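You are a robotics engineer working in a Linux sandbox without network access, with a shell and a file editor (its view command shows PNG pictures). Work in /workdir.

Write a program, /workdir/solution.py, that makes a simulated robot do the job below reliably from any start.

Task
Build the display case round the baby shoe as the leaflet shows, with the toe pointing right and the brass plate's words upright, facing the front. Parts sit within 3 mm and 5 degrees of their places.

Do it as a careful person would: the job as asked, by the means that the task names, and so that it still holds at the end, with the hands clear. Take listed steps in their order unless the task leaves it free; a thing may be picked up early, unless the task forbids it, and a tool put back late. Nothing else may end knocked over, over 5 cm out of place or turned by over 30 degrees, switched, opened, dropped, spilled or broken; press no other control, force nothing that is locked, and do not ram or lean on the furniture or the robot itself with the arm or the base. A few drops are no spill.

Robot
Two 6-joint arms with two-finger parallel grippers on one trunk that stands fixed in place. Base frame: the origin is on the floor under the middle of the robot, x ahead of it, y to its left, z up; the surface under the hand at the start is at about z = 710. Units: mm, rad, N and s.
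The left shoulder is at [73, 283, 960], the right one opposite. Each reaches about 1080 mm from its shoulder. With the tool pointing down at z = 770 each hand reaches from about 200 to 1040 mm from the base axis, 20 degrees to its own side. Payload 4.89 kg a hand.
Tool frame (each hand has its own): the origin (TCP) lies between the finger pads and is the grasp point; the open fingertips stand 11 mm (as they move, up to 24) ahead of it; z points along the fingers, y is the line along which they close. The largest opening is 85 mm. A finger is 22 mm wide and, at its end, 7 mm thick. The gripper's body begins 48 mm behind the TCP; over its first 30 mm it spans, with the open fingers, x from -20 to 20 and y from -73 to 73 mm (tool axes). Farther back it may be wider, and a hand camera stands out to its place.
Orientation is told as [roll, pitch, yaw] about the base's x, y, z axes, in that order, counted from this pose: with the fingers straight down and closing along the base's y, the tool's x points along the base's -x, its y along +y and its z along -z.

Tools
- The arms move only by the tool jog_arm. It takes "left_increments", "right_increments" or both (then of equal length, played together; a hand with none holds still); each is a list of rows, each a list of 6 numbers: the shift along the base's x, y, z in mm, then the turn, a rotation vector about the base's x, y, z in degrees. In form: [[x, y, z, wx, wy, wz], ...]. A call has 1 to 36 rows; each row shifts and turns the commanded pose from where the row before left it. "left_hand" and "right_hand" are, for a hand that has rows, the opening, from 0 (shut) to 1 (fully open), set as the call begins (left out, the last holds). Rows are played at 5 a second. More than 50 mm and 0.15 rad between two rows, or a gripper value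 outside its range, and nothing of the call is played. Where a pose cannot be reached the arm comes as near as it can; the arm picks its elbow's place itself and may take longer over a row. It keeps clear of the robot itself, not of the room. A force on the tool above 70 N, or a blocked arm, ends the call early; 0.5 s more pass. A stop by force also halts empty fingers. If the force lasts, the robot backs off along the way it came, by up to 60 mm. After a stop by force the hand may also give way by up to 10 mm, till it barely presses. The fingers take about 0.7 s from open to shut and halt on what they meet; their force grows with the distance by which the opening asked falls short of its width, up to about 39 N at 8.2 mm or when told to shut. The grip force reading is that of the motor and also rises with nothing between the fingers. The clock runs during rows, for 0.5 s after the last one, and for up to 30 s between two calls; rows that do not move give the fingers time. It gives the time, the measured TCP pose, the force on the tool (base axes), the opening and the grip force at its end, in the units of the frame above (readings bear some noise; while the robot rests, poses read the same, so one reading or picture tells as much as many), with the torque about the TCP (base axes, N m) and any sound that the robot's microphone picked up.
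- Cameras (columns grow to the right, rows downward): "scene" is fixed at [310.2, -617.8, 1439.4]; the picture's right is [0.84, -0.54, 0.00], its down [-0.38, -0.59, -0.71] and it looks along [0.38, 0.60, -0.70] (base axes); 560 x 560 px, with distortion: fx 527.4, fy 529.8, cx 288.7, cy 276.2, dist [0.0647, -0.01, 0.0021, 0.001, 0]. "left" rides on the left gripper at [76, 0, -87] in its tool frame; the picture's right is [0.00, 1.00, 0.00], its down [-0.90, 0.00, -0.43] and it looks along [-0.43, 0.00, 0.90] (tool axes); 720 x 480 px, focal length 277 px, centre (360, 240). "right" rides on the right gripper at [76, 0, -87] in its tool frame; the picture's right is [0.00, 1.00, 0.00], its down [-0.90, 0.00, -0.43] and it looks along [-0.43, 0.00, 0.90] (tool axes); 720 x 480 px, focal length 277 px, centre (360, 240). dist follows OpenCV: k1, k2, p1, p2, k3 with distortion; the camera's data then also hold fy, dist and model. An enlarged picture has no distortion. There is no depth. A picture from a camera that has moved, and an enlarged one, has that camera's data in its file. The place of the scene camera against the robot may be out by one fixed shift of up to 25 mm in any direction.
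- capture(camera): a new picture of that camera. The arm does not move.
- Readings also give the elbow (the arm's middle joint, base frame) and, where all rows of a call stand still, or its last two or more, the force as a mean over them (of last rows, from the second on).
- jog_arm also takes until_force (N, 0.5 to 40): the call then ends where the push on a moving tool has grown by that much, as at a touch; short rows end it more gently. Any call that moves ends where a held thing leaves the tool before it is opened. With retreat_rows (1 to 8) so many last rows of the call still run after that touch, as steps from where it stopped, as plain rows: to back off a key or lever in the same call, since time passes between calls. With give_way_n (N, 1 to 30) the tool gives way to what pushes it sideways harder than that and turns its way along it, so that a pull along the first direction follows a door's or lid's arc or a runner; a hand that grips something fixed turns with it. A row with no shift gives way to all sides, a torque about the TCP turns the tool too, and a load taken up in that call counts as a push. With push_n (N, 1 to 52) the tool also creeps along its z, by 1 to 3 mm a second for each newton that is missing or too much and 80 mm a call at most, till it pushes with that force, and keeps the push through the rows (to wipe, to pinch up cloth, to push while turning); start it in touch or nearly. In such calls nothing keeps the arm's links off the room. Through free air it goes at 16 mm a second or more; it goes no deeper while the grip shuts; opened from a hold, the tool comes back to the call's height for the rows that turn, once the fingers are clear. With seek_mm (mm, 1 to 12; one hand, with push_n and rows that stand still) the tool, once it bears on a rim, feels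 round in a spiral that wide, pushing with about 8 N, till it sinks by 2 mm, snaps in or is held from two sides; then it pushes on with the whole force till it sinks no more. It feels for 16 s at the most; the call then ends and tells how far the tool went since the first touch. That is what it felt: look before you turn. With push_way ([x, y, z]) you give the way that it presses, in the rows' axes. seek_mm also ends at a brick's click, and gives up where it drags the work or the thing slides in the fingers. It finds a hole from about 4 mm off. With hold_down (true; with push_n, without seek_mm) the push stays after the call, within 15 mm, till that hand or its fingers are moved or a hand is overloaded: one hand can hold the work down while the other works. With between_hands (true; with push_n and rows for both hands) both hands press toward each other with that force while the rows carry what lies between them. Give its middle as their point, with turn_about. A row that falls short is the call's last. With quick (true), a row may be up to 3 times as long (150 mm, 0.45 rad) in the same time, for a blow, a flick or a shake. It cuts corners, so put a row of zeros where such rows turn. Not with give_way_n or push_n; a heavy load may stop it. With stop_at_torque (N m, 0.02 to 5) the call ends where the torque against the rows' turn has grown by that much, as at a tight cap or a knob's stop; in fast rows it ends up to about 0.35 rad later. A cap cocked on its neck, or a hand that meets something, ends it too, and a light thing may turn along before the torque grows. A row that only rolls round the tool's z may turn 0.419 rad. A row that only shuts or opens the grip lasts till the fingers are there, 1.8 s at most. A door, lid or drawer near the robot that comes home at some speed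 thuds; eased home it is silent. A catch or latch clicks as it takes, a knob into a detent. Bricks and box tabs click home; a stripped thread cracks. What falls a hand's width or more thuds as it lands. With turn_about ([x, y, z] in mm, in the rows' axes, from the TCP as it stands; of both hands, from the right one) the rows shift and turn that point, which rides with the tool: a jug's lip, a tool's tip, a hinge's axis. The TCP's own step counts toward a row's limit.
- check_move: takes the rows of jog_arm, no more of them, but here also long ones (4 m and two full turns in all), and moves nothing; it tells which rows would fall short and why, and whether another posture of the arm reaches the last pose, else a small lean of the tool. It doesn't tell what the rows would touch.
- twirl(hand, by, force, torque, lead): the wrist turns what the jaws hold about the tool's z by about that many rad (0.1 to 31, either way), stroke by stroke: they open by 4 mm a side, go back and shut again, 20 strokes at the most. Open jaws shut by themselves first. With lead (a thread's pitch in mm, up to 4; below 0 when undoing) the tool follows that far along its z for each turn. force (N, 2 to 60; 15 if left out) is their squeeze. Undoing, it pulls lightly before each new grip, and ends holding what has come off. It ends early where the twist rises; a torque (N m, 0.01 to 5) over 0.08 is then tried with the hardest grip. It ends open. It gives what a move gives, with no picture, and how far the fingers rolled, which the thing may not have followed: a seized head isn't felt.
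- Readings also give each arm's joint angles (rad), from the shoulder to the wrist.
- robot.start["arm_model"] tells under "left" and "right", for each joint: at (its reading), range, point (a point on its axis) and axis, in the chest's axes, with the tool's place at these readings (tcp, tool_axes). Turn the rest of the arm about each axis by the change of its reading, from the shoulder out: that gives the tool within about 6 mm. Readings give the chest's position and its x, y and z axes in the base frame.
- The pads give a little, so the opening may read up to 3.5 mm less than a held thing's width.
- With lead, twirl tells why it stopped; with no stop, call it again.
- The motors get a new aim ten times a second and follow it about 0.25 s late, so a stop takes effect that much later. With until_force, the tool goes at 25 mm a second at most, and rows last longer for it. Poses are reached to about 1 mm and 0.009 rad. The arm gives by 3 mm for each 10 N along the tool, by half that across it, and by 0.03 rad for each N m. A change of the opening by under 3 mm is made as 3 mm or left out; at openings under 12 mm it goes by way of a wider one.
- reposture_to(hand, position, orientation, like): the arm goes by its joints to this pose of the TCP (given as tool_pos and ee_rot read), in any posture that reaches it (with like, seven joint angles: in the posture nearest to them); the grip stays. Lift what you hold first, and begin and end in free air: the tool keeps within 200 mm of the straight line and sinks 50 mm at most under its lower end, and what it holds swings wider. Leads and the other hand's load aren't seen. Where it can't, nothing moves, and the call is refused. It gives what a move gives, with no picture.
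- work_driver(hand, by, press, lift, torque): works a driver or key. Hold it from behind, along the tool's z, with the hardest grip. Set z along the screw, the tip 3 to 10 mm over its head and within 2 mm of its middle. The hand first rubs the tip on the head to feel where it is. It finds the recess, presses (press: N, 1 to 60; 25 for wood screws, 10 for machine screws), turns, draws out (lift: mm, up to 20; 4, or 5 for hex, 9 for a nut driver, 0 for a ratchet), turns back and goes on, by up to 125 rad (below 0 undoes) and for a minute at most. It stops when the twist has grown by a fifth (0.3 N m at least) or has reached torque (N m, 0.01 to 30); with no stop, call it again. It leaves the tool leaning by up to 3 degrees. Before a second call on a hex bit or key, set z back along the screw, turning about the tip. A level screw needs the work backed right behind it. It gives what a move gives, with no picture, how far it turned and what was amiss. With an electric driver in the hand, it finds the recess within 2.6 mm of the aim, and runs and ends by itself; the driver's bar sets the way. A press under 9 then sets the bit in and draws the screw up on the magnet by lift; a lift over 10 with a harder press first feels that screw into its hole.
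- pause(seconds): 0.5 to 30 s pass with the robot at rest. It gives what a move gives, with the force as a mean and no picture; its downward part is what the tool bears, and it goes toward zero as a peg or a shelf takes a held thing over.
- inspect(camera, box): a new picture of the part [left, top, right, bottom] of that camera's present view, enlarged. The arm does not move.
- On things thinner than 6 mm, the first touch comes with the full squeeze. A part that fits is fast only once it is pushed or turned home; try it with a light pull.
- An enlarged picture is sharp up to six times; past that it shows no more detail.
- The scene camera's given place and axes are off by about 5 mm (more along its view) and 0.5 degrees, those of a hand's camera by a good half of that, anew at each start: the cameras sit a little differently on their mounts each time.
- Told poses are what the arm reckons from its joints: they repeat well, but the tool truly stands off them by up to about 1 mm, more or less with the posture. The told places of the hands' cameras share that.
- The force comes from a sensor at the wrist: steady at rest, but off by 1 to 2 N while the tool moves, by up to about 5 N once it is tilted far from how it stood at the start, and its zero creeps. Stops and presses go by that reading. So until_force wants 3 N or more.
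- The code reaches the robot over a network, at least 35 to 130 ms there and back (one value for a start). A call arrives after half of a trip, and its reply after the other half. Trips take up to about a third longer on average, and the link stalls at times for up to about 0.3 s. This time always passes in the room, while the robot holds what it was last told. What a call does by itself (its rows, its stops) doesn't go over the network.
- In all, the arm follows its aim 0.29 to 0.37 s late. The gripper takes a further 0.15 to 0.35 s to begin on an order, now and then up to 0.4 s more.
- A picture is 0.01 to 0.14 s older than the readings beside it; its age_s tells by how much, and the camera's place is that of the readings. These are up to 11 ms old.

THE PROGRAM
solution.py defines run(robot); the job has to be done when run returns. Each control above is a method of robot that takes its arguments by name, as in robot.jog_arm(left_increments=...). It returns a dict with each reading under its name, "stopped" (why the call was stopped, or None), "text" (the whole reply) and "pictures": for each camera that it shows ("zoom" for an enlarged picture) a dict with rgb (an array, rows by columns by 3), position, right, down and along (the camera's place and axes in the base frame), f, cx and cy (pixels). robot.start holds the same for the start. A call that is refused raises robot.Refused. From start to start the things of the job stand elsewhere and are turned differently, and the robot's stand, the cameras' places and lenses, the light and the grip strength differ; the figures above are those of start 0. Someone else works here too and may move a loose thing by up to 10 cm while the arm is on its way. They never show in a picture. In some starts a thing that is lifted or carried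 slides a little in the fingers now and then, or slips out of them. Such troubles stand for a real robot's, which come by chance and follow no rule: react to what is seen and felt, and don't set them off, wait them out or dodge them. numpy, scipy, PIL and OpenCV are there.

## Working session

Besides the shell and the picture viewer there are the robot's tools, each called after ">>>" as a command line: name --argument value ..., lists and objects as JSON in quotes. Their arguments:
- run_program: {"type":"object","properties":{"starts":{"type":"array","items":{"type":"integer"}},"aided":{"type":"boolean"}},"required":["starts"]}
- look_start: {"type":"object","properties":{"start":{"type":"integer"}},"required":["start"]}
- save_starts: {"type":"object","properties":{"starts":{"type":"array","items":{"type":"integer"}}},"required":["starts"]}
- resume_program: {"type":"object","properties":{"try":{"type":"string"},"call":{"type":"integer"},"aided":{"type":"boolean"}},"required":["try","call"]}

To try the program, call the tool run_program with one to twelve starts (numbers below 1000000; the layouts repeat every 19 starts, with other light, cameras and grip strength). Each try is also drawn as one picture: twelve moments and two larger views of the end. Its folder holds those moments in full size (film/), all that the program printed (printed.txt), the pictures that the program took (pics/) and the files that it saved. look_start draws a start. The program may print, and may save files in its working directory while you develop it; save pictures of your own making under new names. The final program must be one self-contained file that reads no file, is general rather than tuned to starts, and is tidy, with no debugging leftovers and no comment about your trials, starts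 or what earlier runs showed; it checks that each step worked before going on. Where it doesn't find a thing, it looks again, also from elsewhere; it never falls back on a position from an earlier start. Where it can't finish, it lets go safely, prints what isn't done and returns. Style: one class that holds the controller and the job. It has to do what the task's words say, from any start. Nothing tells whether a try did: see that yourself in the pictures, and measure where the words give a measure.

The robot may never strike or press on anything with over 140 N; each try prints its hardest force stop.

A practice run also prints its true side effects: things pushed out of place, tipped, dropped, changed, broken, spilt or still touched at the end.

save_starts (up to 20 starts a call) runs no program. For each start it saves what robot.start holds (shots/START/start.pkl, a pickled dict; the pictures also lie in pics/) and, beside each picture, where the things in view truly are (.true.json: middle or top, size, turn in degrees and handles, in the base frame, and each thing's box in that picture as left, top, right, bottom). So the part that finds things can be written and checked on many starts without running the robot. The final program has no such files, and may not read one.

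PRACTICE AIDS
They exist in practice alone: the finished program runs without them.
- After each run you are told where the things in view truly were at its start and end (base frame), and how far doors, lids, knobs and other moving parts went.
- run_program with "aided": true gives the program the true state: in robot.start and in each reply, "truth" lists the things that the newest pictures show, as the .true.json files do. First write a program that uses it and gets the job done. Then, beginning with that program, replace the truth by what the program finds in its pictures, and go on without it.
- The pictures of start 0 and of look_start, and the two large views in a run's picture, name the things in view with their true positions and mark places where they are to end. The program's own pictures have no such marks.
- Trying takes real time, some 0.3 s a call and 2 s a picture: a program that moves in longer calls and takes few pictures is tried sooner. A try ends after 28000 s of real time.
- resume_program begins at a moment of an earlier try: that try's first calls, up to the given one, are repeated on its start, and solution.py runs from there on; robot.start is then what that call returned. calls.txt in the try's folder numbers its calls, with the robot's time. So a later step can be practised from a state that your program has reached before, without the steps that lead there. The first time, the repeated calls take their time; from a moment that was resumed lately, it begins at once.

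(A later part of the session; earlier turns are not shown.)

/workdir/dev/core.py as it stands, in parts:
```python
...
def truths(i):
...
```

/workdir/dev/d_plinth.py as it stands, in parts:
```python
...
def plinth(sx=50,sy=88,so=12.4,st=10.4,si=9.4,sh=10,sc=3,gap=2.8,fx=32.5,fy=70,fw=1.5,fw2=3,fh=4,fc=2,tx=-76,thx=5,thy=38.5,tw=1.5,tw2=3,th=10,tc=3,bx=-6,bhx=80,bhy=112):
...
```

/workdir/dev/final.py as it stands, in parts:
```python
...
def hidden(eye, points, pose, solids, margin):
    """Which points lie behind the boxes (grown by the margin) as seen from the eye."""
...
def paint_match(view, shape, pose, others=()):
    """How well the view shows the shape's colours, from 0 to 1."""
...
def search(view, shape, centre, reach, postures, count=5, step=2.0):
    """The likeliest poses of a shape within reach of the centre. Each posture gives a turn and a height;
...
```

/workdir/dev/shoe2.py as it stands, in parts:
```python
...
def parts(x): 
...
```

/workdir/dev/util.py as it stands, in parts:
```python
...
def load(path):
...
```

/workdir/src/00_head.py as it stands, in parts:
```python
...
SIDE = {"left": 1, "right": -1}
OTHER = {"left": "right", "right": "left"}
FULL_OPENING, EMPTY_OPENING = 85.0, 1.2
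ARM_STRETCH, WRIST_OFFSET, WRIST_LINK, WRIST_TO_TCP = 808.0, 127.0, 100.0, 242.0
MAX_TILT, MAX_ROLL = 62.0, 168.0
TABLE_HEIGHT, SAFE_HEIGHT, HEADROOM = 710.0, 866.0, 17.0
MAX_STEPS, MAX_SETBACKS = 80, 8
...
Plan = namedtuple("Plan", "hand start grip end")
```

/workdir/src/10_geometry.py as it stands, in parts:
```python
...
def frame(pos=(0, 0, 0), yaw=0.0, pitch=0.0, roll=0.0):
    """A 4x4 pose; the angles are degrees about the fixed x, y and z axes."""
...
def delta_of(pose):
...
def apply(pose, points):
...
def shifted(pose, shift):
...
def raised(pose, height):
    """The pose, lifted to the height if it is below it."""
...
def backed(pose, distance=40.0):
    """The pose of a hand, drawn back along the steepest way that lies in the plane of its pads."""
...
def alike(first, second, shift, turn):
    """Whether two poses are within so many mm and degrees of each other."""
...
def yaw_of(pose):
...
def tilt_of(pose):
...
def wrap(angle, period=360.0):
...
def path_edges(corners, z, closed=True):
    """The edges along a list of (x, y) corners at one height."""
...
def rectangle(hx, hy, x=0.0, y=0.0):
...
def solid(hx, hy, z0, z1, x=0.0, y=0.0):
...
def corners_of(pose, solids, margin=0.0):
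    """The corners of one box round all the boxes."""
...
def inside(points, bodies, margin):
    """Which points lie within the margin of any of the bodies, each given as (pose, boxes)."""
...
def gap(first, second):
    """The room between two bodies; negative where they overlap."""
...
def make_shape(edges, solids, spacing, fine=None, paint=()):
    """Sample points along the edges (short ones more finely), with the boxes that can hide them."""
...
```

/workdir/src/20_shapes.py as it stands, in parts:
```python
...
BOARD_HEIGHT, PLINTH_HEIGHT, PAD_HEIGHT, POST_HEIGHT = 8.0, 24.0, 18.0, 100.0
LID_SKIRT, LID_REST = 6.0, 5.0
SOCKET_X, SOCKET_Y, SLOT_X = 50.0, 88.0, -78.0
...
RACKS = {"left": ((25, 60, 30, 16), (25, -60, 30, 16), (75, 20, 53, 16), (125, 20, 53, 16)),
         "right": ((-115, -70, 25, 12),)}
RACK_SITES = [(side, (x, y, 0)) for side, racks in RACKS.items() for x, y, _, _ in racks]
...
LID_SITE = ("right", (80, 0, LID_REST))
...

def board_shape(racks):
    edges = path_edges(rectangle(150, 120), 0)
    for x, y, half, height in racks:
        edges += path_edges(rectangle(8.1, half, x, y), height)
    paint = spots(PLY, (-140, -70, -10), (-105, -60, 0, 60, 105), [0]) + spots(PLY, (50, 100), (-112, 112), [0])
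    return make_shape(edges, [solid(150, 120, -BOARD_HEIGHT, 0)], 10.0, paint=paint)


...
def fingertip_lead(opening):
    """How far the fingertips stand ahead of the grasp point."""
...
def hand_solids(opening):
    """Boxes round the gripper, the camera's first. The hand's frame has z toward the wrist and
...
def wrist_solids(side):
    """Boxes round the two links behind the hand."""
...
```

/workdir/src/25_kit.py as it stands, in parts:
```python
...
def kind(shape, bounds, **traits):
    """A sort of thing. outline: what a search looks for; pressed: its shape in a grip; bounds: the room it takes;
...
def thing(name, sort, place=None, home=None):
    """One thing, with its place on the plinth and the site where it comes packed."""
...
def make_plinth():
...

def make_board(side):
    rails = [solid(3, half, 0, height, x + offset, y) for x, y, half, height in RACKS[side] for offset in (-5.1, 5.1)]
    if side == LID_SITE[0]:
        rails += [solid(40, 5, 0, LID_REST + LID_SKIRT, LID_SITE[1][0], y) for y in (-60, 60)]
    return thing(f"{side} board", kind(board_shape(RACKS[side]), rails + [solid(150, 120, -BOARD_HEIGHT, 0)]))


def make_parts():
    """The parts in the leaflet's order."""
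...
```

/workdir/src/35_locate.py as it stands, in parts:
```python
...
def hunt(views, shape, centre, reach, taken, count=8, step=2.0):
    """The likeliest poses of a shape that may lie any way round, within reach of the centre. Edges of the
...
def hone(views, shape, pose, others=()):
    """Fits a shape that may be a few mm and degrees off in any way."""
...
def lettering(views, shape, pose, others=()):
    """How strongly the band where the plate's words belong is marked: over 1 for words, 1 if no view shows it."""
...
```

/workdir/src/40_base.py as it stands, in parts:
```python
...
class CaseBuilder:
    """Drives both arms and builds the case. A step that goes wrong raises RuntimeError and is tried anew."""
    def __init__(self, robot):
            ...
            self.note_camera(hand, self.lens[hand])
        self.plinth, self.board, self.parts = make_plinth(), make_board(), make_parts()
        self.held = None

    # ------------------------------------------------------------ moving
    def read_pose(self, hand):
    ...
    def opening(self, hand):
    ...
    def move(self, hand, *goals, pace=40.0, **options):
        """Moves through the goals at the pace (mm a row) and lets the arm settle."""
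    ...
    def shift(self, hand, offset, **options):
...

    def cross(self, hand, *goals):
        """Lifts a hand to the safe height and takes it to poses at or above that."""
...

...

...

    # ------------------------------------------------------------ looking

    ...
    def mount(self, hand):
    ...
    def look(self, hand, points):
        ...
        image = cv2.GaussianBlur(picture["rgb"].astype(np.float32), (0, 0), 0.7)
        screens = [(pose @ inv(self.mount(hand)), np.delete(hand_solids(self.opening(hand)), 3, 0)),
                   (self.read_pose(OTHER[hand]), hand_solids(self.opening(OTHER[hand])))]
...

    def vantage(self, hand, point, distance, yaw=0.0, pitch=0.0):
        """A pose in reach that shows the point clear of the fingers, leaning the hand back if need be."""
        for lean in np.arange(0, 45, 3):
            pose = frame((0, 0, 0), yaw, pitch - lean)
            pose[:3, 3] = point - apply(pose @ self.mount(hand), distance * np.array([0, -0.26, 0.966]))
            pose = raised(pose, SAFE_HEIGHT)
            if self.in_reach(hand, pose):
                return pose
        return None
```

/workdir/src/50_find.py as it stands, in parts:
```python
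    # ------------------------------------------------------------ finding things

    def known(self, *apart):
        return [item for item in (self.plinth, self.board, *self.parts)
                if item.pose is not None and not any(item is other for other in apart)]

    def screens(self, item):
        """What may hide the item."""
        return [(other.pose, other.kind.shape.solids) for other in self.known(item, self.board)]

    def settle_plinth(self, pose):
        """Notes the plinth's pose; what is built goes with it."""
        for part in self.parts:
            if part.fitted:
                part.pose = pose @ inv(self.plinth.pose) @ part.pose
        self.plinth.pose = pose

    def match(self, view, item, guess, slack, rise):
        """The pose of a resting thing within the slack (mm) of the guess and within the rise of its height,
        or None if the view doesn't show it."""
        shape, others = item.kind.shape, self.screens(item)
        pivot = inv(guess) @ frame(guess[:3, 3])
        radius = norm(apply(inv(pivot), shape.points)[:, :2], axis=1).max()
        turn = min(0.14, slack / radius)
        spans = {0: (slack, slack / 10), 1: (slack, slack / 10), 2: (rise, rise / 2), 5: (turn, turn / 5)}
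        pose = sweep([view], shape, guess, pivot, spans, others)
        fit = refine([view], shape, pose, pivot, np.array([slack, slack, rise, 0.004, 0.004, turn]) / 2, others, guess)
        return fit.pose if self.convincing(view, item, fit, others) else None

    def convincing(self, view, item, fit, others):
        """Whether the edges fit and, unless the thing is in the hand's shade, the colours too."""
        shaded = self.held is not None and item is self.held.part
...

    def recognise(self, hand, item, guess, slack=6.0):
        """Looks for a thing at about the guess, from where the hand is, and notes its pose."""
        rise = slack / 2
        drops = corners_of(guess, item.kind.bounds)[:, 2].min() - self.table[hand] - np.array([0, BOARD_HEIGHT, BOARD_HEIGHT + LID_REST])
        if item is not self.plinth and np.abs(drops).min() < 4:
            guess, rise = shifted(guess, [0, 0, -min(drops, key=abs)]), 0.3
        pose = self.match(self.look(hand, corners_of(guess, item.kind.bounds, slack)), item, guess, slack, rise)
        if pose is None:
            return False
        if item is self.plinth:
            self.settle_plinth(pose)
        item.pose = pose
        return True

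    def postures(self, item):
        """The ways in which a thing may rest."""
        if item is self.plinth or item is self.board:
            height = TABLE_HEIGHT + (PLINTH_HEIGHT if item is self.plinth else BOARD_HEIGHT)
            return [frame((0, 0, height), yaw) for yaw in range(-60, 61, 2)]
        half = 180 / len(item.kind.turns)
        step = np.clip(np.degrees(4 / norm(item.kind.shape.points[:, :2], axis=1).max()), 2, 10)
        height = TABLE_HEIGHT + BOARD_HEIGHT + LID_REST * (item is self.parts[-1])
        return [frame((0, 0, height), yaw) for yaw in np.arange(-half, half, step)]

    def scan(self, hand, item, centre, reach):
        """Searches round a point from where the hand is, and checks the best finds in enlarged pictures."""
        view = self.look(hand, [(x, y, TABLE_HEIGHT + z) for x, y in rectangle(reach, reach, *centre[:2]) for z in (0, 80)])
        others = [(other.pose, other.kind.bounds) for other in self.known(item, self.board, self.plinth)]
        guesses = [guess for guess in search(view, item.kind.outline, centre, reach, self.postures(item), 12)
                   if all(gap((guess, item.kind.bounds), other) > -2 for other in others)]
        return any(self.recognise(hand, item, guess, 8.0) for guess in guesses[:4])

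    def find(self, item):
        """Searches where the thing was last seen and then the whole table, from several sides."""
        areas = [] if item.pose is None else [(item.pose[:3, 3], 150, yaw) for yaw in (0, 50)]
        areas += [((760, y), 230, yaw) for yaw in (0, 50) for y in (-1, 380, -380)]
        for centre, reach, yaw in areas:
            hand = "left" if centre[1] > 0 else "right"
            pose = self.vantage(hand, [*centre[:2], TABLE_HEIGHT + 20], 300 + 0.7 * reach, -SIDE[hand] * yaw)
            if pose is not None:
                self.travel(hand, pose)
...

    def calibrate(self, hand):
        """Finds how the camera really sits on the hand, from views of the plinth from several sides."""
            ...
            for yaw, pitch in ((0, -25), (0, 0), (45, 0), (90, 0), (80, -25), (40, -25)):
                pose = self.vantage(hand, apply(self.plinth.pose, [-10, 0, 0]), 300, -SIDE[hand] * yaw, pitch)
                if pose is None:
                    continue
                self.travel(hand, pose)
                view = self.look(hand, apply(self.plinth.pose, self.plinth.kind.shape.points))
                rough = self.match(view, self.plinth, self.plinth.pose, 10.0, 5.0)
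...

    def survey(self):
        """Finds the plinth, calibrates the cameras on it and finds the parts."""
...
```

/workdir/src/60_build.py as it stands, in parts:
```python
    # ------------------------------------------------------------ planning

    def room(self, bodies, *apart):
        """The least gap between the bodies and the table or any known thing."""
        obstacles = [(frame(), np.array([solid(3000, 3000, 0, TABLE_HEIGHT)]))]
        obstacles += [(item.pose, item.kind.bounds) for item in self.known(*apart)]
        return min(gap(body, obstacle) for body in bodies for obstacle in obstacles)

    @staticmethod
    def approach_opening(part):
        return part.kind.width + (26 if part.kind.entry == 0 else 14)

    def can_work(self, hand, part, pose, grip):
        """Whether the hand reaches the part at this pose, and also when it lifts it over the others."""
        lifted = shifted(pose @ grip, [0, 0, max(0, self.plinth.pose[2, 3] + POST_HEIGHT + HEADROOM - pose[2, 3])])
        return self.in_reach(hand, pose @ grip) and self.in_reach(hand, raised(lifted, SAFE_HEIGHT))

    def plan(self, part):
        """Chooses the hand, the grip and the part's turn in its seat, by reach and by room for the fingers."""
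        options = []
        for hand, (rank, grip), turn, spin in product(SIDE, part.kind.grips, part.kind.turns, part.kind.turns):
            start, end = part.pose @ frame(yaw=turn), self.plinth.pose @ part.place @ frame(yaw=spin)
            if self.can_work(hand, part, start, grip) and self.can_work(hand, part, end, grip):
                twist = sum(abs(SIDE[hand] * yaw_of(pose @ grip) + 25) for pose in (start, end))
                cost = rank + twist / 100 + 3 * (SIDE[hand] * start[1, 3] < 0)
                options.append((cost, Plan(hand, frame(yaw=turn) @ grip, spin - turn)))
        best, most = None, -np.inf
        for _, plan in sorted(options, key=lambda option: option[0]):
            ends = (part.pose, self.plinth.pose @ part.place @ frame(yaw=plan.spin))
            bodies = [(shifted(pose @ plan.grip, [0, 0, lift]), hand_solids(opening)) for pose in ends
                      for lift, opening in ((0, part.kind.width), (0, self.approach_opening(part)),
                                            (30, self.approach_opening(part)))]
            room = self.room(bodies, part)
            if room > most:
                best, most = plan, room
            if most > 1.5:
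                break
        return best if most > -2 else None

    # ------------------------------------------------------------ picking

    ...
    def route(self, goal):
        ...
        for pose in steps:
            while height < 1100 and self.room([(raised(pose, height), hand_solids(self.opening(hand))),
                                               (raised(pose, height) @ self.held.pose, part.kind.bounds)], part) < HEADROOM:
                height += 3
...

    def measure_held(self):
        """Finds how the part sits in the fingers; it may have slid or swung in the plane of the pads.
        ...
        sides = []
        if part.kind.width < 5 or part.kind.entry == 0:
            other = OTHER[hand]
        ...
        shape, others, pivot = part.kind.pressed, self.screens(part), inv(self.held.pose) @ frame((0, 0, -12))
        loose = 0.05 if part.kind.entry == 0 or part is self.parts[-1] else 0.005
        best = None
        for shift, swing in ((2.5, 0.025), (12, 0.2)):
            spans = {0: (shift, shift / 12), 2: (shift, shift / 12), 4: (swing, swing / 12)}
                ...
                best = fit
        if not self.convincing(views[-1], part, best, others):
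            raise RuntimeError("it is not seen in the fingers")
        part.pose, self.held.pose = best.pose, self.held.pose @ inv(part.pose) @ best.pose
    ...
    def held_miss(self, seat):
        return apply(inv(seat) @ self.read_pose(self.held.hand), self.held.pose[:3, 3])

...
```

```bash
cd /workdir && python - <<'E'
def sub(f,a,b,n=1):
    s=open(f).read(); assert a in s,(f,a); open(f,'w').write(s.replace(a,b,n))
sub('src/35_locate.py','/ 0.04)','/ 0.12)')
sub('src/20_shapes.py','''def board_shape(racks):
    edges = path_edges(rectangle(150, 120), 0)
    for x, y, half, height in racks:
        edges += path_edges(rectangle(8.1, half, x, y), height)
''','''def board_shape(side):
    edges, rails = path_edges(rectangle(150, 120), 0), []
    for x, y, half, height in RACKS[side]:
        edges += path_edges(rectangle(8.1, half, x, y), height)
        rails += [solid(3, half, 0, height, x + offset, y) for offset in (-5.1, 5.1)]
    if side == LID_SITE[0]:
        rails += [solid(40, 5, 0, LID_REST + LID_SKIRT, LID_SITE[1][0], y) for y in (-60, 60)]
''')
sub('src/20_shapes.py','make_shape(edges, [solid(150, 120, -BOARD_HEIGHT, 0)], 10.0, paint=paint)','make_shape(edges, rails, 10.0, paint=paint)')
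s=open('src/25_kit.py').read(); a=s.index('def make_board'); b=s.index('def make_parts')
open('src/25_kit.py','w').write(s[:a]+'''def make_board(side):
    shape = board_shape(side)
    return thing(f"{side} board", kind(shape, [*shape.solids, solid(150, 120, -BOARD_HEIGHT, 0)]))


'''+s[b:])

f='src/40_base.py'
sub(f,'''        self.plinth, self.board, self.parts = make_plinth(), make_board(), make_parts()
        self.held = None
''','''        self.plinth, self.boards, self.parts = make_plinth(), {side: make_board(side) for side in SIDE}, make_parts()
        self.plate, self.shoe, self.lid = self.parts[1], self.parts[2], self.parts[-1]
        self.things = [self.plinth, *self.boards.values(), *self.parts]
        self.unsurveyed = ["right", "left"]
        self.held = None
        self.failed_grips = []
        self.slides = []
''')
s=open(f).read(); a=s.index('    def cross'); b=s.index('    # ------------------------------------------------------------ looking')
open(f,'w').write(s[:a]+'''    def aloft(self, hand, pose):
        """The pose, lifted till hand and wrist pass over everything."""
        lowest = min(apply(at, list(product(*box.T)))[:, 2].min() for at, boxes in self.arm(hand, pose, 20) for box in boxes)
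        tops = [corners_of(item.pose, item.kind.bounds)[:, 2].max() + 12 for item in self.known()]
        return shifted(pose, [0, 0, max(lowest, SAFE_HEIGHT, *tops) - lowest])

    def cross(self, hand, *goals):
        """Lifts a hand to a safe height and takes it to poses at or above that."""
        if not self.move(hand, *(self.aloft(hand, pose) for pose in (self.read_pose(hand), *goals))):
            raise RuntimeError(f"the {hand} arm was stopped on its way")

    def park(self, hand):
        rest = frame((420, SIDE[hand] * 520, 1000))
        if not alike(self.read_pose(hand), rest, 10, 5):
            self.cross(hand, rest)

    def travel(self, hand, goal):
        self.park(OTHER[hand])
        self.cross(hand, goal)

    def shoulder(self, hand):
        return np.add(self.robot.start["chest position"], self.robot.start["arm_model"][hand]["point"][0])

    def wrist(self, hand, pose):
        """The pose of the link behind the hand: x runs along it to the hand, y along the elbow's axis."""
        wrist = shifted(pose, WRIST_TO_TCP * pose[:3, 2])
        x, y, _ = wrist[:3, 3] - self.shoulder(hand)
        heading = np.arctan2(y, x) + SIDE[hand] * np.arcsin(min(1, WRIST_OFFSET / np.hypot(x, y)))
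        forward = np.array([np.cos(heading), np.sin(heading), 0])
        return frame(wrist[:3, 3], *np.degrees([heading, np.arctan2(forward @ pose[:3, 2], pose[2, 2])]))

    def arm(self, hand, pose, opening):
        """The bodies of a hand and its wrist."""
        return [(pose, hand_solids(round(opening))), (self.wrist(hand, pose), wrist_solids(SIDE[hand]))]

    def in_reach(self, hand, pose):
        wrist, yaw = self.wrist(hand, pose), yaw_of(pose)
        stretch = norm(apply(wrist, [-WRIST_LINK, SIDE[hand] * WRIST_OFFSET, 0]) - self.shoulder(hand))
        roll = yaw + wrap(-yaw_of(inv(pose) @ wrist) - yaw)
        return max(abs(yaw), abs(roll)) < MAX_ROLL and tilt_of(pose) < MAX_TILT and stretch <= ARM_STRETCH

'''+s[b:])
sub(f,'np.delete(hand_solids(self.opening(hand)), 3, 0)','hand_solids(self.opening(hand))[1:]')
s=open(f).read(); a=s.index('    def vantage')
open(f,'w').write(s[:a]+'''    def vantage(self, hand, point, distance, yaw=0.0, pitch=0.0):
        """A pose in reach that shows the point clear of the fingers; if need be the hand leans back, and turns less."""
        for share, farther, lean in product((1, 0.8, 0.6, 0.3), (0, 100), range(0, 45, 3)):
            pose = frame((0, 0, 0), share * yaw, pitch - lean)
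            pose[:3, 3] = point - apply(pose @ self.mount(hand), (distance + farther) * np.array([0, -0.26, 0.966]))
            if self.in_reach(hand, pose) and self.in_reach(hand, self.aloft(hand, pose)):
                return pose
        raise RuntimeError(f"the {hand} camera cannot be brought to look there")

    def look_round(self, points, distance):
        """Pictures of the points from several sides."""
        middle = np.mean(points, 0)
        hand, poses, views = self.nearer_hand(middle), [], []
        for yaw, pitch in ((100, -20), (50, -25), (0, 0), (0, -35), (-50, -25), (-95, -20)):
            pose = self.vantage(hand, middle, distance, -SIDE[hand] * yaw, pitch)
            if not any(alike(pose, other, 30, 10) for other in poses):
                self.travel(hand, pose)
                if not poses:
                    self.set_jaws(hand, FULL_OPENING)
                poses.append(pose)
                views.append(self.look(hand, points))
        return views

    def nearer_hand(self, point):
        return "left" if point[1] > (0 if self.plinth.pose is None else self.plinth.pose[1, 3] / 2) else "right"

''')

s=open('src/50_find.py').read()
match=s[s.index('    def match'):s.index('    def recognise')]
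calib=s[s.index('    def calibrate'):s.index('    def survey')].replace('''                pose = self.vantage(hand, apply(self.plinth.pose, [-10, 0, 0]), 300, -SIDE[hand] * yaw, pitch)
                if pose is None:
                    continue
                self.travel(hand, pose)
''','''                self.travel(hand, self.vantage(hand, apply(self.plinth.pose, [-10, 0, 0]), 300, -SIDE[hand] * yaw, pitch))
''')
open('src/50_find.py','w').write('''    # ------------------------------------------------------------ finding things

    def known(self, *apart):
        """The things that stand somewhere and whose poses can be trusted."""
        names = [item.name for item in apart] + ([self.held.part.name] if self.held else [])
        return [item for item in self.things if not item.lost and item.name not in names]

    def screens(self, item):
        """What may hide the item."""
        held = [self.held.part] if self.held and self.held.part is not item else []
        return [(other.pose, other.kind.shape.solids) for other in self.known(item) + held]

    def bodies(self, *apart):
        return [(item.pose, item.kind.bounds) for item in self.known(*apart)]

    @staticmethod
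    def lose(item, reason):
        """Marks a thing to be searched for, and gives the error to raise."""
        item.lost, item.fitted = True, False
        return RuntimeError(f"the {item.name} {reason}")

    def note(self, item, pose):
        """Notes a thing's pose; what is built on the plinth or stands on a board goes with it."""
        if item.place is None and item.pose is not None:
            for part in self.known():
                x, y, z = apply(inv(item.pose), part.pose[:3, 3])
                if part.fitted if item is self.plinth else part.place is not None and max(abs(x) - 150, abs(y) - 120, abs(z) - 7) < 0:
                    part.pose = pose @ inv(item.pose) @ part.pose
        item.pose, item.lost = pose, False

'''+match+'''    def recognise(self, hand, item, guess, slack=6.0):
        """Looks for a thing at about the guess, from where the hand is, and notes its pose."""
        rise = 0.3 if item is self.shoe else slack / 2
        levels = self.table[hand] + np.array([0, BOARD_HEIGHT, BOARD_HEIGHT + LID_REST])
        drop = min(corners_of(guess, item.kind.bounds)[:, 2].min() - levels, key=abs)
        if item is not self.plinth and abs(drop) < 4 and tilt_of(guess) < 2:
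            guess, rise = shifted(guess, [0, 0, -drop]), 0.3
        pose = self.match(self.look(hand, corners_of(guess, item.kind.bounds, slack)), item, guess, slack, rise)
        if pose is not None:
            self.note(item, pose)
        return pose is not None

    def confirm(self, hand, item, slack=3.0):
        if not self.recognise(hand, item, item.pose, slack):
            raise self.lose(item, "is not where it should be")

    def scan(self, hand, item, centre, reach):
        """Searches round a point for the plinth, a board or the upright shoe, from where the hand is."""
        view = self.look(hand, [(x, y, TABLE_HEIGHT + z) for x, y in rectangle(reach, reach, *centre[:2]) for z in (0, 80)])
        height = TABLE_HEIGHT + (PLINTH_HEIGHT if item is self.plinth else BOARD_HEIGHT)
        yaws = range(0, 360, 4) if item is self.shoe else range(-60, 61, 2)
        others = self.bodies(item, self.plinth) if item is self.shoe else self.bodies(item, *self.parts)
        guesses = [guess for guess in search(view, item.kind.outline, centre, reach, [frame((0, 0, height), yaw) for yaw in yaws], 12)
                   if all(gap((guess, item.kind.bounds), other) > -3 for other in others)]
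        return any(self.recognise(hand, item, guess, 8.0) for guess in guesses[:4])

    def locate(self, part, centre):
        """Searches round a point for a part that may lie any way round, and then looks at it closely."""
        shape, others = part.kind.shape, self.screens(part)
        rivals = self.bodies(part, self.plinth, *self.boards.values())

        def plausible(fit, views, support):
            return (fit.support > support and fit.count > 100 and inside(apply(fit.pose, shape.points), rivals, 1.5).mean() < 0.65
                    and np.mean([paint_match(view, shape, fit.pose, others) for view in views]) > 0.22)

        def merit(fit):
            return lettering(close, shape, fit.pose, others) if part is self.plate else fit.count * (fit.support - 0.5)

        wide = self.look_round([(x, y, TABLE_HEIGHT + z) for x, y in rectangle(135, 135, *centre[:2]) for z in (0, 70)], 330)
        guesses = hunt(wide, part.kind.outline, centre, 170, self.bodies(part)) + ([] if part.pose is None else [part.pose])
        fits = sorted((hone(wide, shape, guess, others) for guess in guesses), key=lambda fit: -fit.support)
        for rough in [fit for fit in fits if plausible(fit, wide, 0.78)][:2]:
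            close = self.look_round(corners_of(rough.pose, part.kind.bounds, 8), 300)
            fits = [hone(close, shape, rough.pose @ alias, others) for alias in part.kind.aliases]
            fits = [fit for fit in fits if plausible(fit, close, 0.75)]
            if fits:
                self.note(part, max((max(fits, key=merit).pose @ turn for turn in part.kind.turns), key=lambda pose: pose[2, 2]))
                part.fitted = self.in_place(part)
                return True
        return False

    def find(self, item):
        """Searches where the thing was last seen and then the whole table."""
        areas = [(x, y) for y in (0, 240, -240, 480, -480) for x in (850, 620)]
        if item.pose is not None:
            areas = [item.pose[:2, 3], *sorted(areas, key=lambda area: norm(area - item.pose[:2, 3]))]
        for centre in areas:
            if item.place is not None:
                if self.locate(item, centre):
                    return
                continue
            hand = self.nearer_hand(centre)
            for yaw in (0, 50):
                self.travel(hand, self.vantage(hand, [*centre, TABLE_HEIGHT + 20], 450, -SIDE[hand] * yaw))
                self.set_jaws(hand, FULL_OPENING)
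                if self.scan(hand, item, centre, 230):
                    return
        raise RuntimeError(f"the {item.name} is nowhere to be seen")

'''+calib.replace('self.settle_plinth(','self.note(self.plinth, ')+'''    def survey(self, hand):
        """Calibrates a hand's camera on the plinth and finds the board on its side, with the parts on it."""
        self.calibrate(hand)
        board, centre = self.boards[hand], apply(self.plinth.pose, [-60, SIDE[hand] * 300, 0])
        self.travel(hand, frame((centre[0] - 130, centre[1] - SIDE[hand] * 30, 1060), 0, -12))
        if not self.scan(hand, board, centre, 220):
            self.find(board)
        packed = [part for part in self.parts if part.home and part.home[0] == hand]
        for part in packed:
            self.note(part, board.pose @ frame(part.home[1]))
        for part in packed:
            part.lost = not self.recognise(hand, part, part.pose)
        if self.shoe.lost:
            self.scan(hand, self.shoe, board.pose[:2, 3], 180)

    def in_place(self, part, shift=2.2, turn=3.5):
        """Whether the part, as last seen, is within so many mm and degrees of its place."""
        middle = frame(corners_of(np.eye(4), part.kind.bounds).mean(0))
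        misses = [delta_of(inv(self.plinth.pose @ part.place @ spin @ middle) @ part.pose @ middle) for spin in part.kind.turns]
        return any(norm(miss[:3] * [1, 1, 0.6]) < shift and np.degrees(norm(miss[3:])) < turn for miss in misses)

    def review(self, base):
        """Looks whether the plinth or a board, and the parts on and round it, are still where they were."""
        hand = self.nearer_hand(base.pose[:3, 3])
        self.travel(hand, self.vantage(hand, apply(base.pose, [0, 0, 30]), 380, yaw_of(base.pose) - SIDE[hand] * 30, -10))
        self.set_jaws(hand, FULL_OPENING)
        self.confirm(hand, base, 6.0)
        eye = (self.read_pose(hand) @ self.mount(hand))[:3, 3]
        for part in self.known(self.plinth, *self.boards.values()):
            points = apply(part.pose, part.kind.shape.points)
            covered = np.any([hidden(eye, points, *screen, 1.0) for screen in self.screens(part)], 0).mean() > 0.6
            if min(self.known(*self.parts), key=lambda other: norm((other.pose - part.pose)[:2, 3])) is base and not covered:
                part.lost = not self.recognise(hand, part, part.pose, 3.0) or part.fitted and not self.in_place(part)
                part.fitted &= not part.lost

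''')

s=open('src/60_build.py').read()
def part(a,b): return s[s.index('    def '+a):s.index('    def '+b)]
open('src/55_plan.py','w').write('''    # ------------------------------------------------------------ planning

    def clear(self, bodies, least, *apart):
        """Whether the bodies keep so far from the table and from all known things."""
        table = np.eye(4), np.array([solid(3000, 3000, 0, min(self.table.values()))])
        return all(gap(body, obstacle) > least for obstacle in (table, *self.bodies(*apart)) for body in bodies)

    def can_work(self, hand, pose):
        """Whether the hand reaches the pose, and also the height at which it carries a part over the others."""
        return self.in_reach(hand, pose) and self.in_reach(hand, raised(backed(pose), min(pose[2, 3] + 125, 950)))

    def has_room(self, hand, part, grip, pose, least):
        """Whether the hand can come to the pose from above and close its jaws there."""
        stops = [pose, backed(pose), shifted(backed(pose), [0, 0, 40]), shifted(backed(pose), [0, 0, 80])]
        bodies = [body for stop in stops for body in self.arm(hand, stop, grip.opening)]
        return self.clear([*bodies, (pose, hand_solids(grip.width))], least, part)

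    @staticmethod
    def effort(hand, pose):
        return abs(SIDE[hand] * yaw_of(pose) + 25) / 100 + (tilt_of(pose) / 50) ** 4

    def best_end(self, hand, part, grip, ends, least, limit=np.inf):
        """The easiest of the ends to which a grip can bring the part, with its effort."""
        options = [(self.effort(hand, end @ grip.pose), end) for end in ends if tilt_of(end @ grip.pose) < MAX_TILT]
        for effort, end in sorted(options, key=lambda option: option[0]):
            if effort < limit and self.can_work(hand, end @ grip.pose) and self.has_room(hand, part, grip, end @ grip.pose, least):
                return effort, end
        return np.inf, None

    def plan(self, part, holds, ends, least):
        """Chooses the hand, the grip and the pose to leave the part in, by reach, ease and room for the hand."""
        options = []
        for hand, turn, grip in product(SIDE, part.kind.turns, holds):
            pose = part.pose @ turn @ grip.approach
            if tilt_of(pose) < MAX_TILT:
                cost = grip.rank + self.effort(hand, pose) + 3 * (hand != self.nearer_hand(part.pose[:3, 3]))
                cost += 4 * sum(alike(pose, failed, 15, 20) for failed in self.failed_grips)
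                options.append((cost, hand, part.pose @ turn, grip, pose))
        best, lowest = None, np.inf
        for cost, hand, start, grip, pose in sorted(options, key=lambda option: option[0]):
            if cost < lowest - 0.5 and self.can_work(hand, pose) and self.has_room(hand, part, grip, pose, least - grip.shallow):
                effort, end = self.best_end(hand, part, grip, ends, least, lowest - cost)
                if end is not None:
                    best, lowest = Plan(hand, start, grip, end), cost + effort
        return best

    def seats(self, part):
        return [self.plinth.pose @ part.place @ turn for turn in part.kind.turns]

    def rests(self, part):
        """Groups of free poses on the boards to set the part down in, best first."""
        for sites, poses in part.kind.rests:
            group = []
            for (side, site), pose in product(sites, poses):
                corners = corners_of(pose, part.kind.bounds)
                rest = self.boards[side].pose @ shifted(pose, site - np.r_[corners.mean(0)[:2], corners[:, 2].min()])
                if (self.clear([(shifted(rest, [0, 0, 1]), part.kind.bounds)], -LID_SKIRT if part is self.lid else 0.3, part)
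                        and self.clear([(rest, part.kind.bounds)], 5, part, *self.boards.values())):
                    group += [rest @ turn for turn in part.kind.turns]
            yield group

'''+part('route','carry').replace('''self.room([(raised(pose, height), hand_solids(self.opening(hand))),
                                               (raised(pose, height) @ self.held.pose, part.kind.bounds)], part) < HEADROOM:''',
'''not self.clear([(raised(pose, height) @ self.held.pose, part.kind.bounds),
                                                    *self.arm(hand, raised(pose, height), self.opening(hand))], HEADROOM):'''))

open('src/60_build.py','w').write('''    # ------------------------------------------------------------ picking and carrying

    def pick(self, part, plan, look):
        """Takes the part, if asked after looking at it from above and once more from close by."""
        hand, grip, part.pose = plan.hand, plan.grip, plan.start
        self.travel(hand, backed(part.pose @ grip.approach))
        self.set_jaws(hand, grip.opening)
        for slack in (6.0, 3.0):
            if look:
                self.confirm(hand, part, slack)
            target = part.pose @ grip.approach
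            if not self.steer(hand, backed(target), pace=5, until_force=6):
                break
        else:
            self.steer(hand, target, pace=3, until_force=5)
        if not alike(self.read_pose(hand), target, 3, 3):
            self.failed_grips.append(target)
            self.move(hand, backed(self.read_pose(hand), 20), pace=8)
            raise self.lose(part, "has something in the fingers' way")
        if grip.shallow:
            self.graze(hand, grip)
        self.set_jaws(hand, 0)
        pose = inv(self.read_pose(hand)) @ target @ inv(grip.pose)
        pose[1, 3] -= apply(pose @ grip.pose, [0, 0, -12])[1]
        self.held = SimpleNamespace(part=part, hand=hand, grip=grip, pose=pose, stuck=False)
        if not max(EMPTY_OPENING, 0.75 * grip.width) < self.opening(hand) < grip.opening - 4:
            self.failed_grips.append(target)
            self.let_go()
            raise self.lose(part, "is not between the jaws")

    def graze(self, hand, grip):
        """Feels for the ground beside a flat part, and rises so far that the closing fingertips just clear it."""
        growth = (fingertip_lead(grip.width) - fingertip_lead(grip.opening)) * self.read_pose(hand)[2, 2]
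        self.shift(hand, [0, 0, -growth - 4.5], pace=0.5, until_force=3.5)
        self.shift(hand, [0, 0, growth + 0.5], pace=1)

    def held_pose(self):
        return self.read_pose(self.held.hand) @ self.held.pose

    def carry(self, goal):
        hand, path = self.held.hand, self.route(goal)
        if not (self.shift(hand, [0, 0, 18], pace=4, until_force=20) and self.move(hand, *path, pace=20)):
            raise RuntimeError(f"the way of the {self.held.part.name} was cut short")

    def let_go(self):
        hand = self.held.hand
        self.set_jaws(hand, self.held.grip.opening)
        self.held = None
        self.move(hand, backed(self.read_pose(hand), 45), pace=8)
        self.cross(hand)

    # ------------------------------------------------------------ fitting

    def sight_held(self, hand):
        """A picture of the held part from either hand, with the plinth measured from the same spot."""
        part = self.held.part
        part.pose = self.held_pose()
        view = self.look(hand, corners_of(part.pose, part.kind.bounds, 10))
        self.confirm(hand, self.plinth)
        return view

'''+part('measure_held','line_up').replace('part.kind.width < 5 or part.kind.entry == 0','self.held.grip.width < 5 or part is self.shoe')
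 .replace('part.kind.entry == 0 or part is self.parts[-1]','part is self.shoe or part is self.lid')
 .replace('((2.5, 0.025), (12, 0.2))','((2.5, 0.025), (9, 0.15), (18, 0.3))')
 .replace('''if not self.convincing(views[-1], part, best, others):
            raise RuntimeError("it is not seen in the fingers")''','''if self.opening(hand) < EMPTY_OPENING or not self.convincing(views[-1], part, best, others):
            raise RuntimeError(f"the {part.name} is not seen in the fingers")''')
+'''    def line_up(self, place):
        """Gives the held part's seat, once the part is seen to hang over it."""
        part, hand, grip = self.held.part, self.held.hand, self.held.grip
        for _ in range(4):
            self.measure_held()
            seat = self.plinth.pose @ place
            hover = shifted(seat, [0, 0, part.kind.entry + 12])
            if not (alike(inv(self.held.pose), grip.pose, 18, 10)
                    and self.has_room(hand, part, grip, seat @ inv(self.held.pose), -2)):
                raise RuntimeError(f"the {part.name} has slid too far in the fingers")
            miss = delta_of(inv(hover) @ part.pose)
            if norm(miss[:2]) < 4 and abs(miss[2]) < 9 and norm(miss[3:]) < (0.035 if part is self.shoe else 0.02):
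                return seat
            if not (self.guide(raised(hover, part.pose[2, 3]), 4) and self.guide(hover, 4)):
                raise RuntimeError(f"the {part.name} met something over its place")
        raise RuntimeError(f"the {part.name} does not come to rest in the fingers")

'''+part('guide','put').replace('apply(inv(seat) @ self.read_pose(self.held.hand), self.held.pose[:3, 3])','(self.held_pose() - seat)[:3, 3]')
+'''    def put(self, place):
        part, hand = self.held.part, self.held.hand
        self.carry(self.plinth.pose @ shifted(place, [0, 0, part.kind.entry + HEADROOM + 1]))
        for aside in (0, 0, 0.8, -0.8):
            seat = self.line_up(place)
            if self.insert(seat @ frame((aside, 0, 0))):
                part.pose = seat
                self.let_go()
                return
            self.shift(hand, [0, 0, part.kind.entry + 10 - self.held_miss(seat)[2]], pace=4)
        raise RuntimeError(f"the {part.name} does not go into its place")

    def check(self, hand, part):
        """Looks whether the part that was let go sits in its place, the plate with its words to the front."""
        corners = corners_of(part.pose, part.kind.bounds)
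        side = np.sign(part.place[1, 3]) or SIDE[hand]
        self.cross(hand, self.vantage(hand, corners.mean(0), 300, yaw_of(self.plinth.pose) - side * 35, -15))
        part.fitted = True
        self.confirm(hand, self.plinth)
        self.confirm(hand, part)
        if not self.in_place(part):
            raise self.lose(part, "sits off its place")
        if part is self.plate and lettering([self.look(hand, corners)], part.kind.shape, part.pose) <= 1:
            raise self.lose(part, "does not show its words")

    def install(self, part, plan):
        place = inv(self.plinth.pose) @ plan.end
        self.pick(part, plan, True)
        self.put(place)
        self.check(plan.hand, part)

    # ------------------------------------------------------------ setting parts right

    def lower(self, depth):
        """Lowers the held part till it touches; gives the height of the hand."""
        self.shift(self.held.hand, [0, 0, -depth], pace=1.5, until_force=4)
        if self.opening(self.held.hand) < EMPTY_OPENING:
            raise RuntimeError(f"the {self.held.part.name} has slipped out")
        return self.read_pose(self.held.hand)[2, 3]

    def set_down(self, rest):
        """Sets the held part down on a board. A sheet is felt into its rack, at the spot where it goes deepest."""
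        part, hand = self.held.part, self.held.hand
        self.carry(shifted(rest, [0, 0, 2 * HEADROOM]))
        floor, heights = (rest @ inv(self.held.pose))[2, 3], {}
        asides = (0, 0.9, -0.9, 1.8, -1.8, 2.7, -2.7) if part.kind.bounds[0, 1, 0] < 2 and abs(rest[2, 0]) < 0.5 else ()
        for aside in (*asides, None):
            offset = min(heights, key=heights.get, default=0) if aside is None else aside
            self.hover_at(shifted(rest @ frame((offset, 0, 0)), [0, 0, self.held_miss(rest)[2] - 3]))
            heights[offset] = self.lower(self.held_miss(rest)[2] + 20)
            if aside is None or heights[offset] < floor + 6:
                break
            self.shift(hand, [0, 0, 8], pace=4)
        part.pose, part.lost = self.held_pose(), True
        self.let_go()

    def rescue(self, part):
        """Brings a part from any pose to a better one on a board; tells whether there was a way."""
        for rests in self.rests(part):
            if any(alike(rest, part.pose, 10, 10) for rest in rests):
                rests = [rest for rest in rests if norm((rest - part.pose)[:2, 3]) > 30]
            plan = self.plan(part, part.kind.spare_grips, rests, 0.5) if rests else None
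            if plan is not None:
                part.fitted = False
                self.pick(part, plan, False)
                self.set_down(plan.end)
                return True
        return False

    def empty_hand(self):
        """Sets what is still held down on a board or, failing that, gently on what is below it."""
        part, hand = self.held.part, self.held.hand
        self.set_jaws(hand, 0)
        if self.opening(hand) > EMPTY_OPENING:
            grip = self.held.grip._replace(pose=inv(self.held.pose))
            for rests in () if self.held.stuck else self.rests(part):
                _, rest = self.best_end(hand, part, grip, rests, -2)
                if rest is not None:
                    self.held.stuck = True
                    self.set_down(rest)
                    return
            self.lower(corners_of(self.held_pose(), part.kind.bounds)[:, 2].min() - TABLE_HEIGHT + 20)
        part.pose, part.lost = self.held_pose(), True
        self.let_go()

    # ------------------------------------------------------------ bringing things within reach

    def shortfall(self, base, placed):
        """How far the plinth or a board has to come forward for the hands to reach the parts at their poses."""
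        def reached(distance, part, pose):
            pose = shifted(pose, (5 - distance) * base.pose[:3, 0])
            return any(self.can_work(self.nearer_hand(part.pose[:3, 3]), pose @ turn @ grip.pose)
                       for grip, turn in product(part.kind.grips, part.kind.turns) if grip.rank == 0)

        return next((d for d in range(0, 200, 10) if all(reached(d, *pair) for pair in placed)), 0)

    def pull_plinth(self, distance):
        """Draws the plinth nearer by its slot."""
        hand = self.nearer_hand(self.plinth.pose[:3, 3])
        grip = frame((SLOT_X, 0, 26.5), -90 * SIDE[hand])
        self.travel(hand, self.plinth.pose @ grip)
        self.set_jaws(hand, 26)
        for slack, height in ((6.0, 40), (3.0, 0)):
            self.confirm(hand, self.plinth, slack)
            if not self.steer(hand, shifted(self.plinth.pose @ grip, [0, 0, height]), pace=4, until_force=6):
                raise self.lose(self.plinth, "has something in the fingers' way")
        self.set_jaws(hand, 0)
        before = self.read_pose(hand)
        if self.opening(hand) > EMPTY_OPENING:
            self.shift(hand, -distance * self.plinth.pose[:3, 0], pace=5, until_force=35)
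        self.set_jaws(hand, 26)
        self.note(self.plinth, shifted(self.plinth.pose, (self.read_pose(hand) - before)[:3, 3] * [1, 1, 0]))
        self.cross(hand)
        self.confirm(hand, self.plinth, 6.0)

    def slide_board(self, hand, distance):
        """Slides a board along itself, with two fingertips pressed on its free front part."""
        board = self.boards[hand]
        spots_to_press = [board.pose @ frame((x, 0, fingertip_lead(FULL_OPENING) + 10)) for x in (-100, -130, -70, -40)]
        pose = next((pose for pose in spots_to_press if self.clear(self.arm(hand, pose, FULL_OPENING), 5)), None)
        if pose is None:
            raise RuntimeError(f"there is no room to slide the {board.name}")
        self.travel(hand, pose)
        self.set_jaws(hand, FULL_OPENING)
        if not self.move(hand, pose, pace=5, until_force=6):
            raise self.lose(board, "has something in the fingers' way")
        self.shift(hand, [0, 0, -15], pace=1, until_force=6)
        self.move(hand, push_n=15)
        self.shift(hand, distance * board.pose[:3, 0], pace=4, push_n=15)
        self.cross(hand)
        self.note(board, board.pose @ frame((distance, 0, 0)))
        self.review(board)

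    # ------------------------------------------------------------ the whole job

    def advance(self, part):
        """Fits the part, or first does what stands in the way of that."""
        spans = [(shifted(pose, [0, 0, 15]), part.kind.bounds) for pose in (part.pose, self.plinth.pose @ part.place)]
        later = self.parts[:[other.name for other in self.parts].index(part.name):-1]
        nearness = [min(gap(span, (other.pose, other.kind.bounds)) for span in spans) for other in later]
        suspects = [other for other, room in zip(later, nearness) if room < 30]
        if min(nearness, default=0) > -4.5:
            for least in (1.5, -1.0):
                plan = self.plan(part, part.kind.grips, self.seats(part), least)
                if plan is not None:
                    self.install(part, plan)
                    return
            hand = self.nearer_hand(part.pose[:3, 3])
            racked = any(alike(self.boards[hand].pose @ frame(site) @ turn, part.pose, 10, 8)
                         for (side, site), turn in product(RACK_SITES, part.kind.turns) if side == hand)
            if racked and (distance := self.shortfall(self.boards[hand], [(other, other.pose) for other in (part, *later)])):
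                self.slides.append((hand, distance))
                self.slide_board(hand, -distance)
                return
            if any(self.best_end(hand, part, grip, self.seats(part), -1.0)[1] is not None
                   for hand, grip in product(SIDE, part.kind.grips)):
                suspects.insert(0, part)
        if not any(self.rescue(other) for other in suspects):
            raise self.lose(part, "lies where no grip can take it")

    def step(self):
        """Does the next thing that the job calls for; tells whether nothing was left to do."""
        lost = [item for item in self.things if item.lost]
        todo = [part for part in self.parts if not part.fitted]
        if self.held:
            self.empty_hand()
        elif self.unsurveyed and not self.plinth.lost:
            self.survey(self.unsurveyed[0])
            del self.unsurveyed[0]
        elif lost:
            self.find(lost[0])
        elif self.doubtful:
            self.review(self.doubtful.pop())
        elif todo:
            seats = [(part, self.plinth.pose @ part.place) for part in todo]
            if len(todo) > 4 and (distance := self.shortfall(self.plinth, seats)):
                self.pull_plinth(distance + 5)
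            else:
                self.advance(todo[0])
        elif self.slides:
            self.slide_board(*self.slides.pop())
        else:
            return True
        return False

    def build(self):
        """Works step by step; after a setback it looks at everything again before it goes on."""
        setbacks = []
        for _ in range(MAX_STEPS):
            try:
                if self.step():
                    break
            except (RuntimeError, self.robot.Refused) as trouble:
                setbacks.append(str(trouble))
                self.doubtful = self.known(*self.parts)
                if setbacks.count(str(trouble)) >= MAX_SETBACKS:
                    break
        self.withdraw()
        missing = [part.name for part in self.parts if not part.fitted]
        if missing:
            print(f"Not fitted: {', '.join(missing)}.", *(f"Last trouble: {reason}." for reason in setbacks[-1:]))

    def withdraw(self):
        """Leaves both hands empty and clear of the work."""
        for hand in (*SIDE, *SIDE):
            try:
                if self.held:
                    self.empty_hand()
                self.park(hand)
            except (RuntimeError, self.robot.Refused) as trouble:
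                print(f"While withdrawing: {trouble}.")


def run(robot):
    CaseBuilder(robot).build()
''')
sub('src/40_base.py','''        self.held = None
''','''        self.doubtful = []
        self.held = None
''')
sub('src/00_head.py','80, 8','200, 6')
E
cat > dev/t_plan.py <<'E'
from core import *
import glob,time
exec(''.join(open(f).read() for f in sorted(glob.glob('/workdir/src/[4-9]*.py'))))
class R: pass
def setup(i):
    r=R(); r.start=pickle.load(open(f'/workdir/shots/{i%19}/start.pkl','rb')); b=CaseBuilder(r); T=truths(i)
    b.plinth.pose=T['stone plinth'][0]@frame([8,0,24]); b.boards['left'].pose=T['pane board'][0]@frame([0,0,8]); b.boards['right'].pose=T['case lid'][0]@frame([-80,0,-5])
    for p in b.parts:
        if p.home is not None: p.pose=b.boards[p.home[0]].pose@frame(p.home[1])
    b.shoe.pose=T['baby shoe'][0]
    for t in b.things: t.lost=False
    return b
if __name__=='__main__':
  for i in range(19):
    b=setup(i); t=time.time()
    d=b.shortfall(b.plinth,[(p,b.plinth.pose@p.place) for p in b.parts]); out=[d,b.shortfall(b.boards['left'],[(p,p.pose) for p in b.parts])]
    b.plinth.pose=b.plinth.pose@frame((-d-5*(d>0),0,0))
    for p in b.parts:
        pl=b.plan(p,p.kind.grips,b.seats(p),1.5); tag=''
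        if pl is None: pl=b.plan(p,p.kind.grips,b.seats(p),-1); tag='!'
        if pl is None: out.append('NONE')
        else: out.append(f"{tag}{pl.hand[0]}{yaw_of(pl.start@pl.grip.pose):.0f}/{yaw_of(pl.end@pl.grip.pose):.0f}/{pl.grip.rank}")
        p.pose=b.seats(p)[0]
    print(i,*out,'%.1fs'%(time.time()-t))
E
cd dev && python t_plan.py
```

```text
0 0 0 l-89/-89/3 r100/91/0 r-77/91/0 l1/1/0 l1/1/0 l1/1/0 l1/1/0 l-89/-89/0 l-89/-89/0 l-89/1/0 l-89/1/0 r10/1/0 0.2s
1 100 0 l-84/-94/3 r95/86/0 r26/-94/0 l6/-4/0 l6/-4/0 l6/-4/0 l6/-4/0 l-84/-94/0 l-84/-94/0 l-84/-4/0 l-84/-4/0 r5/-4/0 0.2s
2 0 0 l-89/-97/3 r91/83/0 r113/83/0 l1/-7/0 l1/-7/0 l1/-7/0 l1/-7/0 l-89/-97/0 l-89/-97/0 l-89/-7/0 l-89/-7/0 r1/-7/0 0.2s
3 40 10 l-92/-92/3 r86/88/0 r19/88/0 l-2/-2/0 l-2/-2/0 l-2/-2/0 l-2/-2/0 l-92/-92/0 l-92/-92/0 l-92/-2/0 l-92/-2/0 r-4/-2/0 0.2s
4 0 0 l-88/-88/3 r97/92/0 r-2/-88/0 l2/2/0 l2/2/0 l2/2/0 l2/2/0 l-88/-88/0 l-88/-88/0 l-88/2/0 l-88/2/0 r7/2/0 0.2s
5 10 0 l-92/-85/3 r90/95/0 r114/95/0 l-2/5/0 l-2/5/0 l-2/5/0 l-2/5/0 l-92/-85/0 l-92/-85/0 l-92/5/0 l-92/5/0 r0/5/0 0.2s
6 0 0 l-89/-89/3 r91/91/0 r130/91/0 l1/1/0 l1/1/0 l1/1/0 l1/1/0 l-89/-89/0 l-89/-89/0 l-89/1/0 l-89/1/0 r1/1/0 0.2s
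7 70 0 l-84/-91/3 r96/89/0 r-59/89/0 l6/-1/0 l6/-1/0 l6/-1/0 l6/-1/0 l-84/-91/0 l-84/-91/0 l-84/-1/0 l-84/-1/0 r6/-1/0 0.2s
8 140 30 l-97/-108/3 r83/72/0 r-14/72/0 l-7/-18/0 l-7/-18/0 l-7/-18/0 l-7/-18/0 l-97/-108/0 NONE l-97/-18/0 l-97/-18/0 r-7/-18/0 0.2s
9 50 0 l-88/-86/3 r95/94/0 r39/-86/0 l2/4/0 l2/4/0 l2/4/0 l2/4/0 l-88/-86/0 l-88/-86/0 l-88/4/0 l-88/4/0 r5/4/0 0.2s
10 20 0 l-96/-95/3 r84/85/0 r92/85/0 l-6/-5/0 l-6/-5/0 l-6/-5/0 l-6/-5/0 l-96/-95/0 l-96/-95/0 l-96/-5/0 l-96/-5/0 r-6/-5/0 0.2s
11 0 0 l-93/-93/3 r92/87/0 r115/87/0 l-3/-3/0 l-3/-3/0 l-3/-3/0 l-3/-3/0 l-93/-93/0 l-93/-93/0 l-93/-3/0 l-93/-3/0 r2/-3/0 0.2s
12 80 80 l-94/-94/3 r88/86/0 r-21/-94/0 l-4/-4/0 l-4/-4/0 l-4/-4/0 l-4/-4/0 NONE NONE l-94/-4/0 l-94/-4/0 r-2/-4/0 0.2s
13 120 20 l-92/-92/3 r90/88/0 r-65/88/0 l-2/-2/0 l-2/-2/0 l-2/-2/0 l-2/-2/0 l-92/-92/0 l-92/-92/2 l-92/-2/0 l-92/-2/0 r0/-2/0 0.3s
14 0 0 l-88/-96/3 r92/84/0 r-63/84/0 l2/-6/0 l2/-6/0 l2/-6/0 l2/-6/0 l-88/-96/0 l-88/-96/0 l-88/-6/0 l-88/-6/0 r2/-6/0 0.2s
15 0 0 l-95/-97/3 r90/83/0 r6/-97/0 l-5/-7/0 l-5/-7/0 l-5/-7/0 l-5/-7/0 l-95/-97/0 l-95/-97/0 l-95/-7/0 l-95/-7/0 r0/-7/0 0.2s
16 60 10 l-97/-98/3 r88/82/0 r103/82/0 l-7/-8/0 l-7/-8/0 l-7/-8/0 l-7/-8/0 l-97/-98/0 l-97/-98/0 l-97/-8/0 l-97/-8/0 r-2/-8/0 0.2s
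17 0 0 l-92/-92/3 r92/88/0 r14/88/0 l-2/-2/0 l-2/-2/0 l-2/-2/0 l-2/-2/0 l-92/-92/0 l-92/-92/0 l-92/-2/0 l-92/-2/0 r2/-2/0 0.2s
18 0 0 l-92/-86/3 r85/94/0 r-15/94/0 l-2/4/0 l-2/4/0 l-2/4/0 l-2/4/0 l-92/-86/0 l-92/-86/0 l-92/4/0 l-92/4/0 r-5/4/0 0.2s
```

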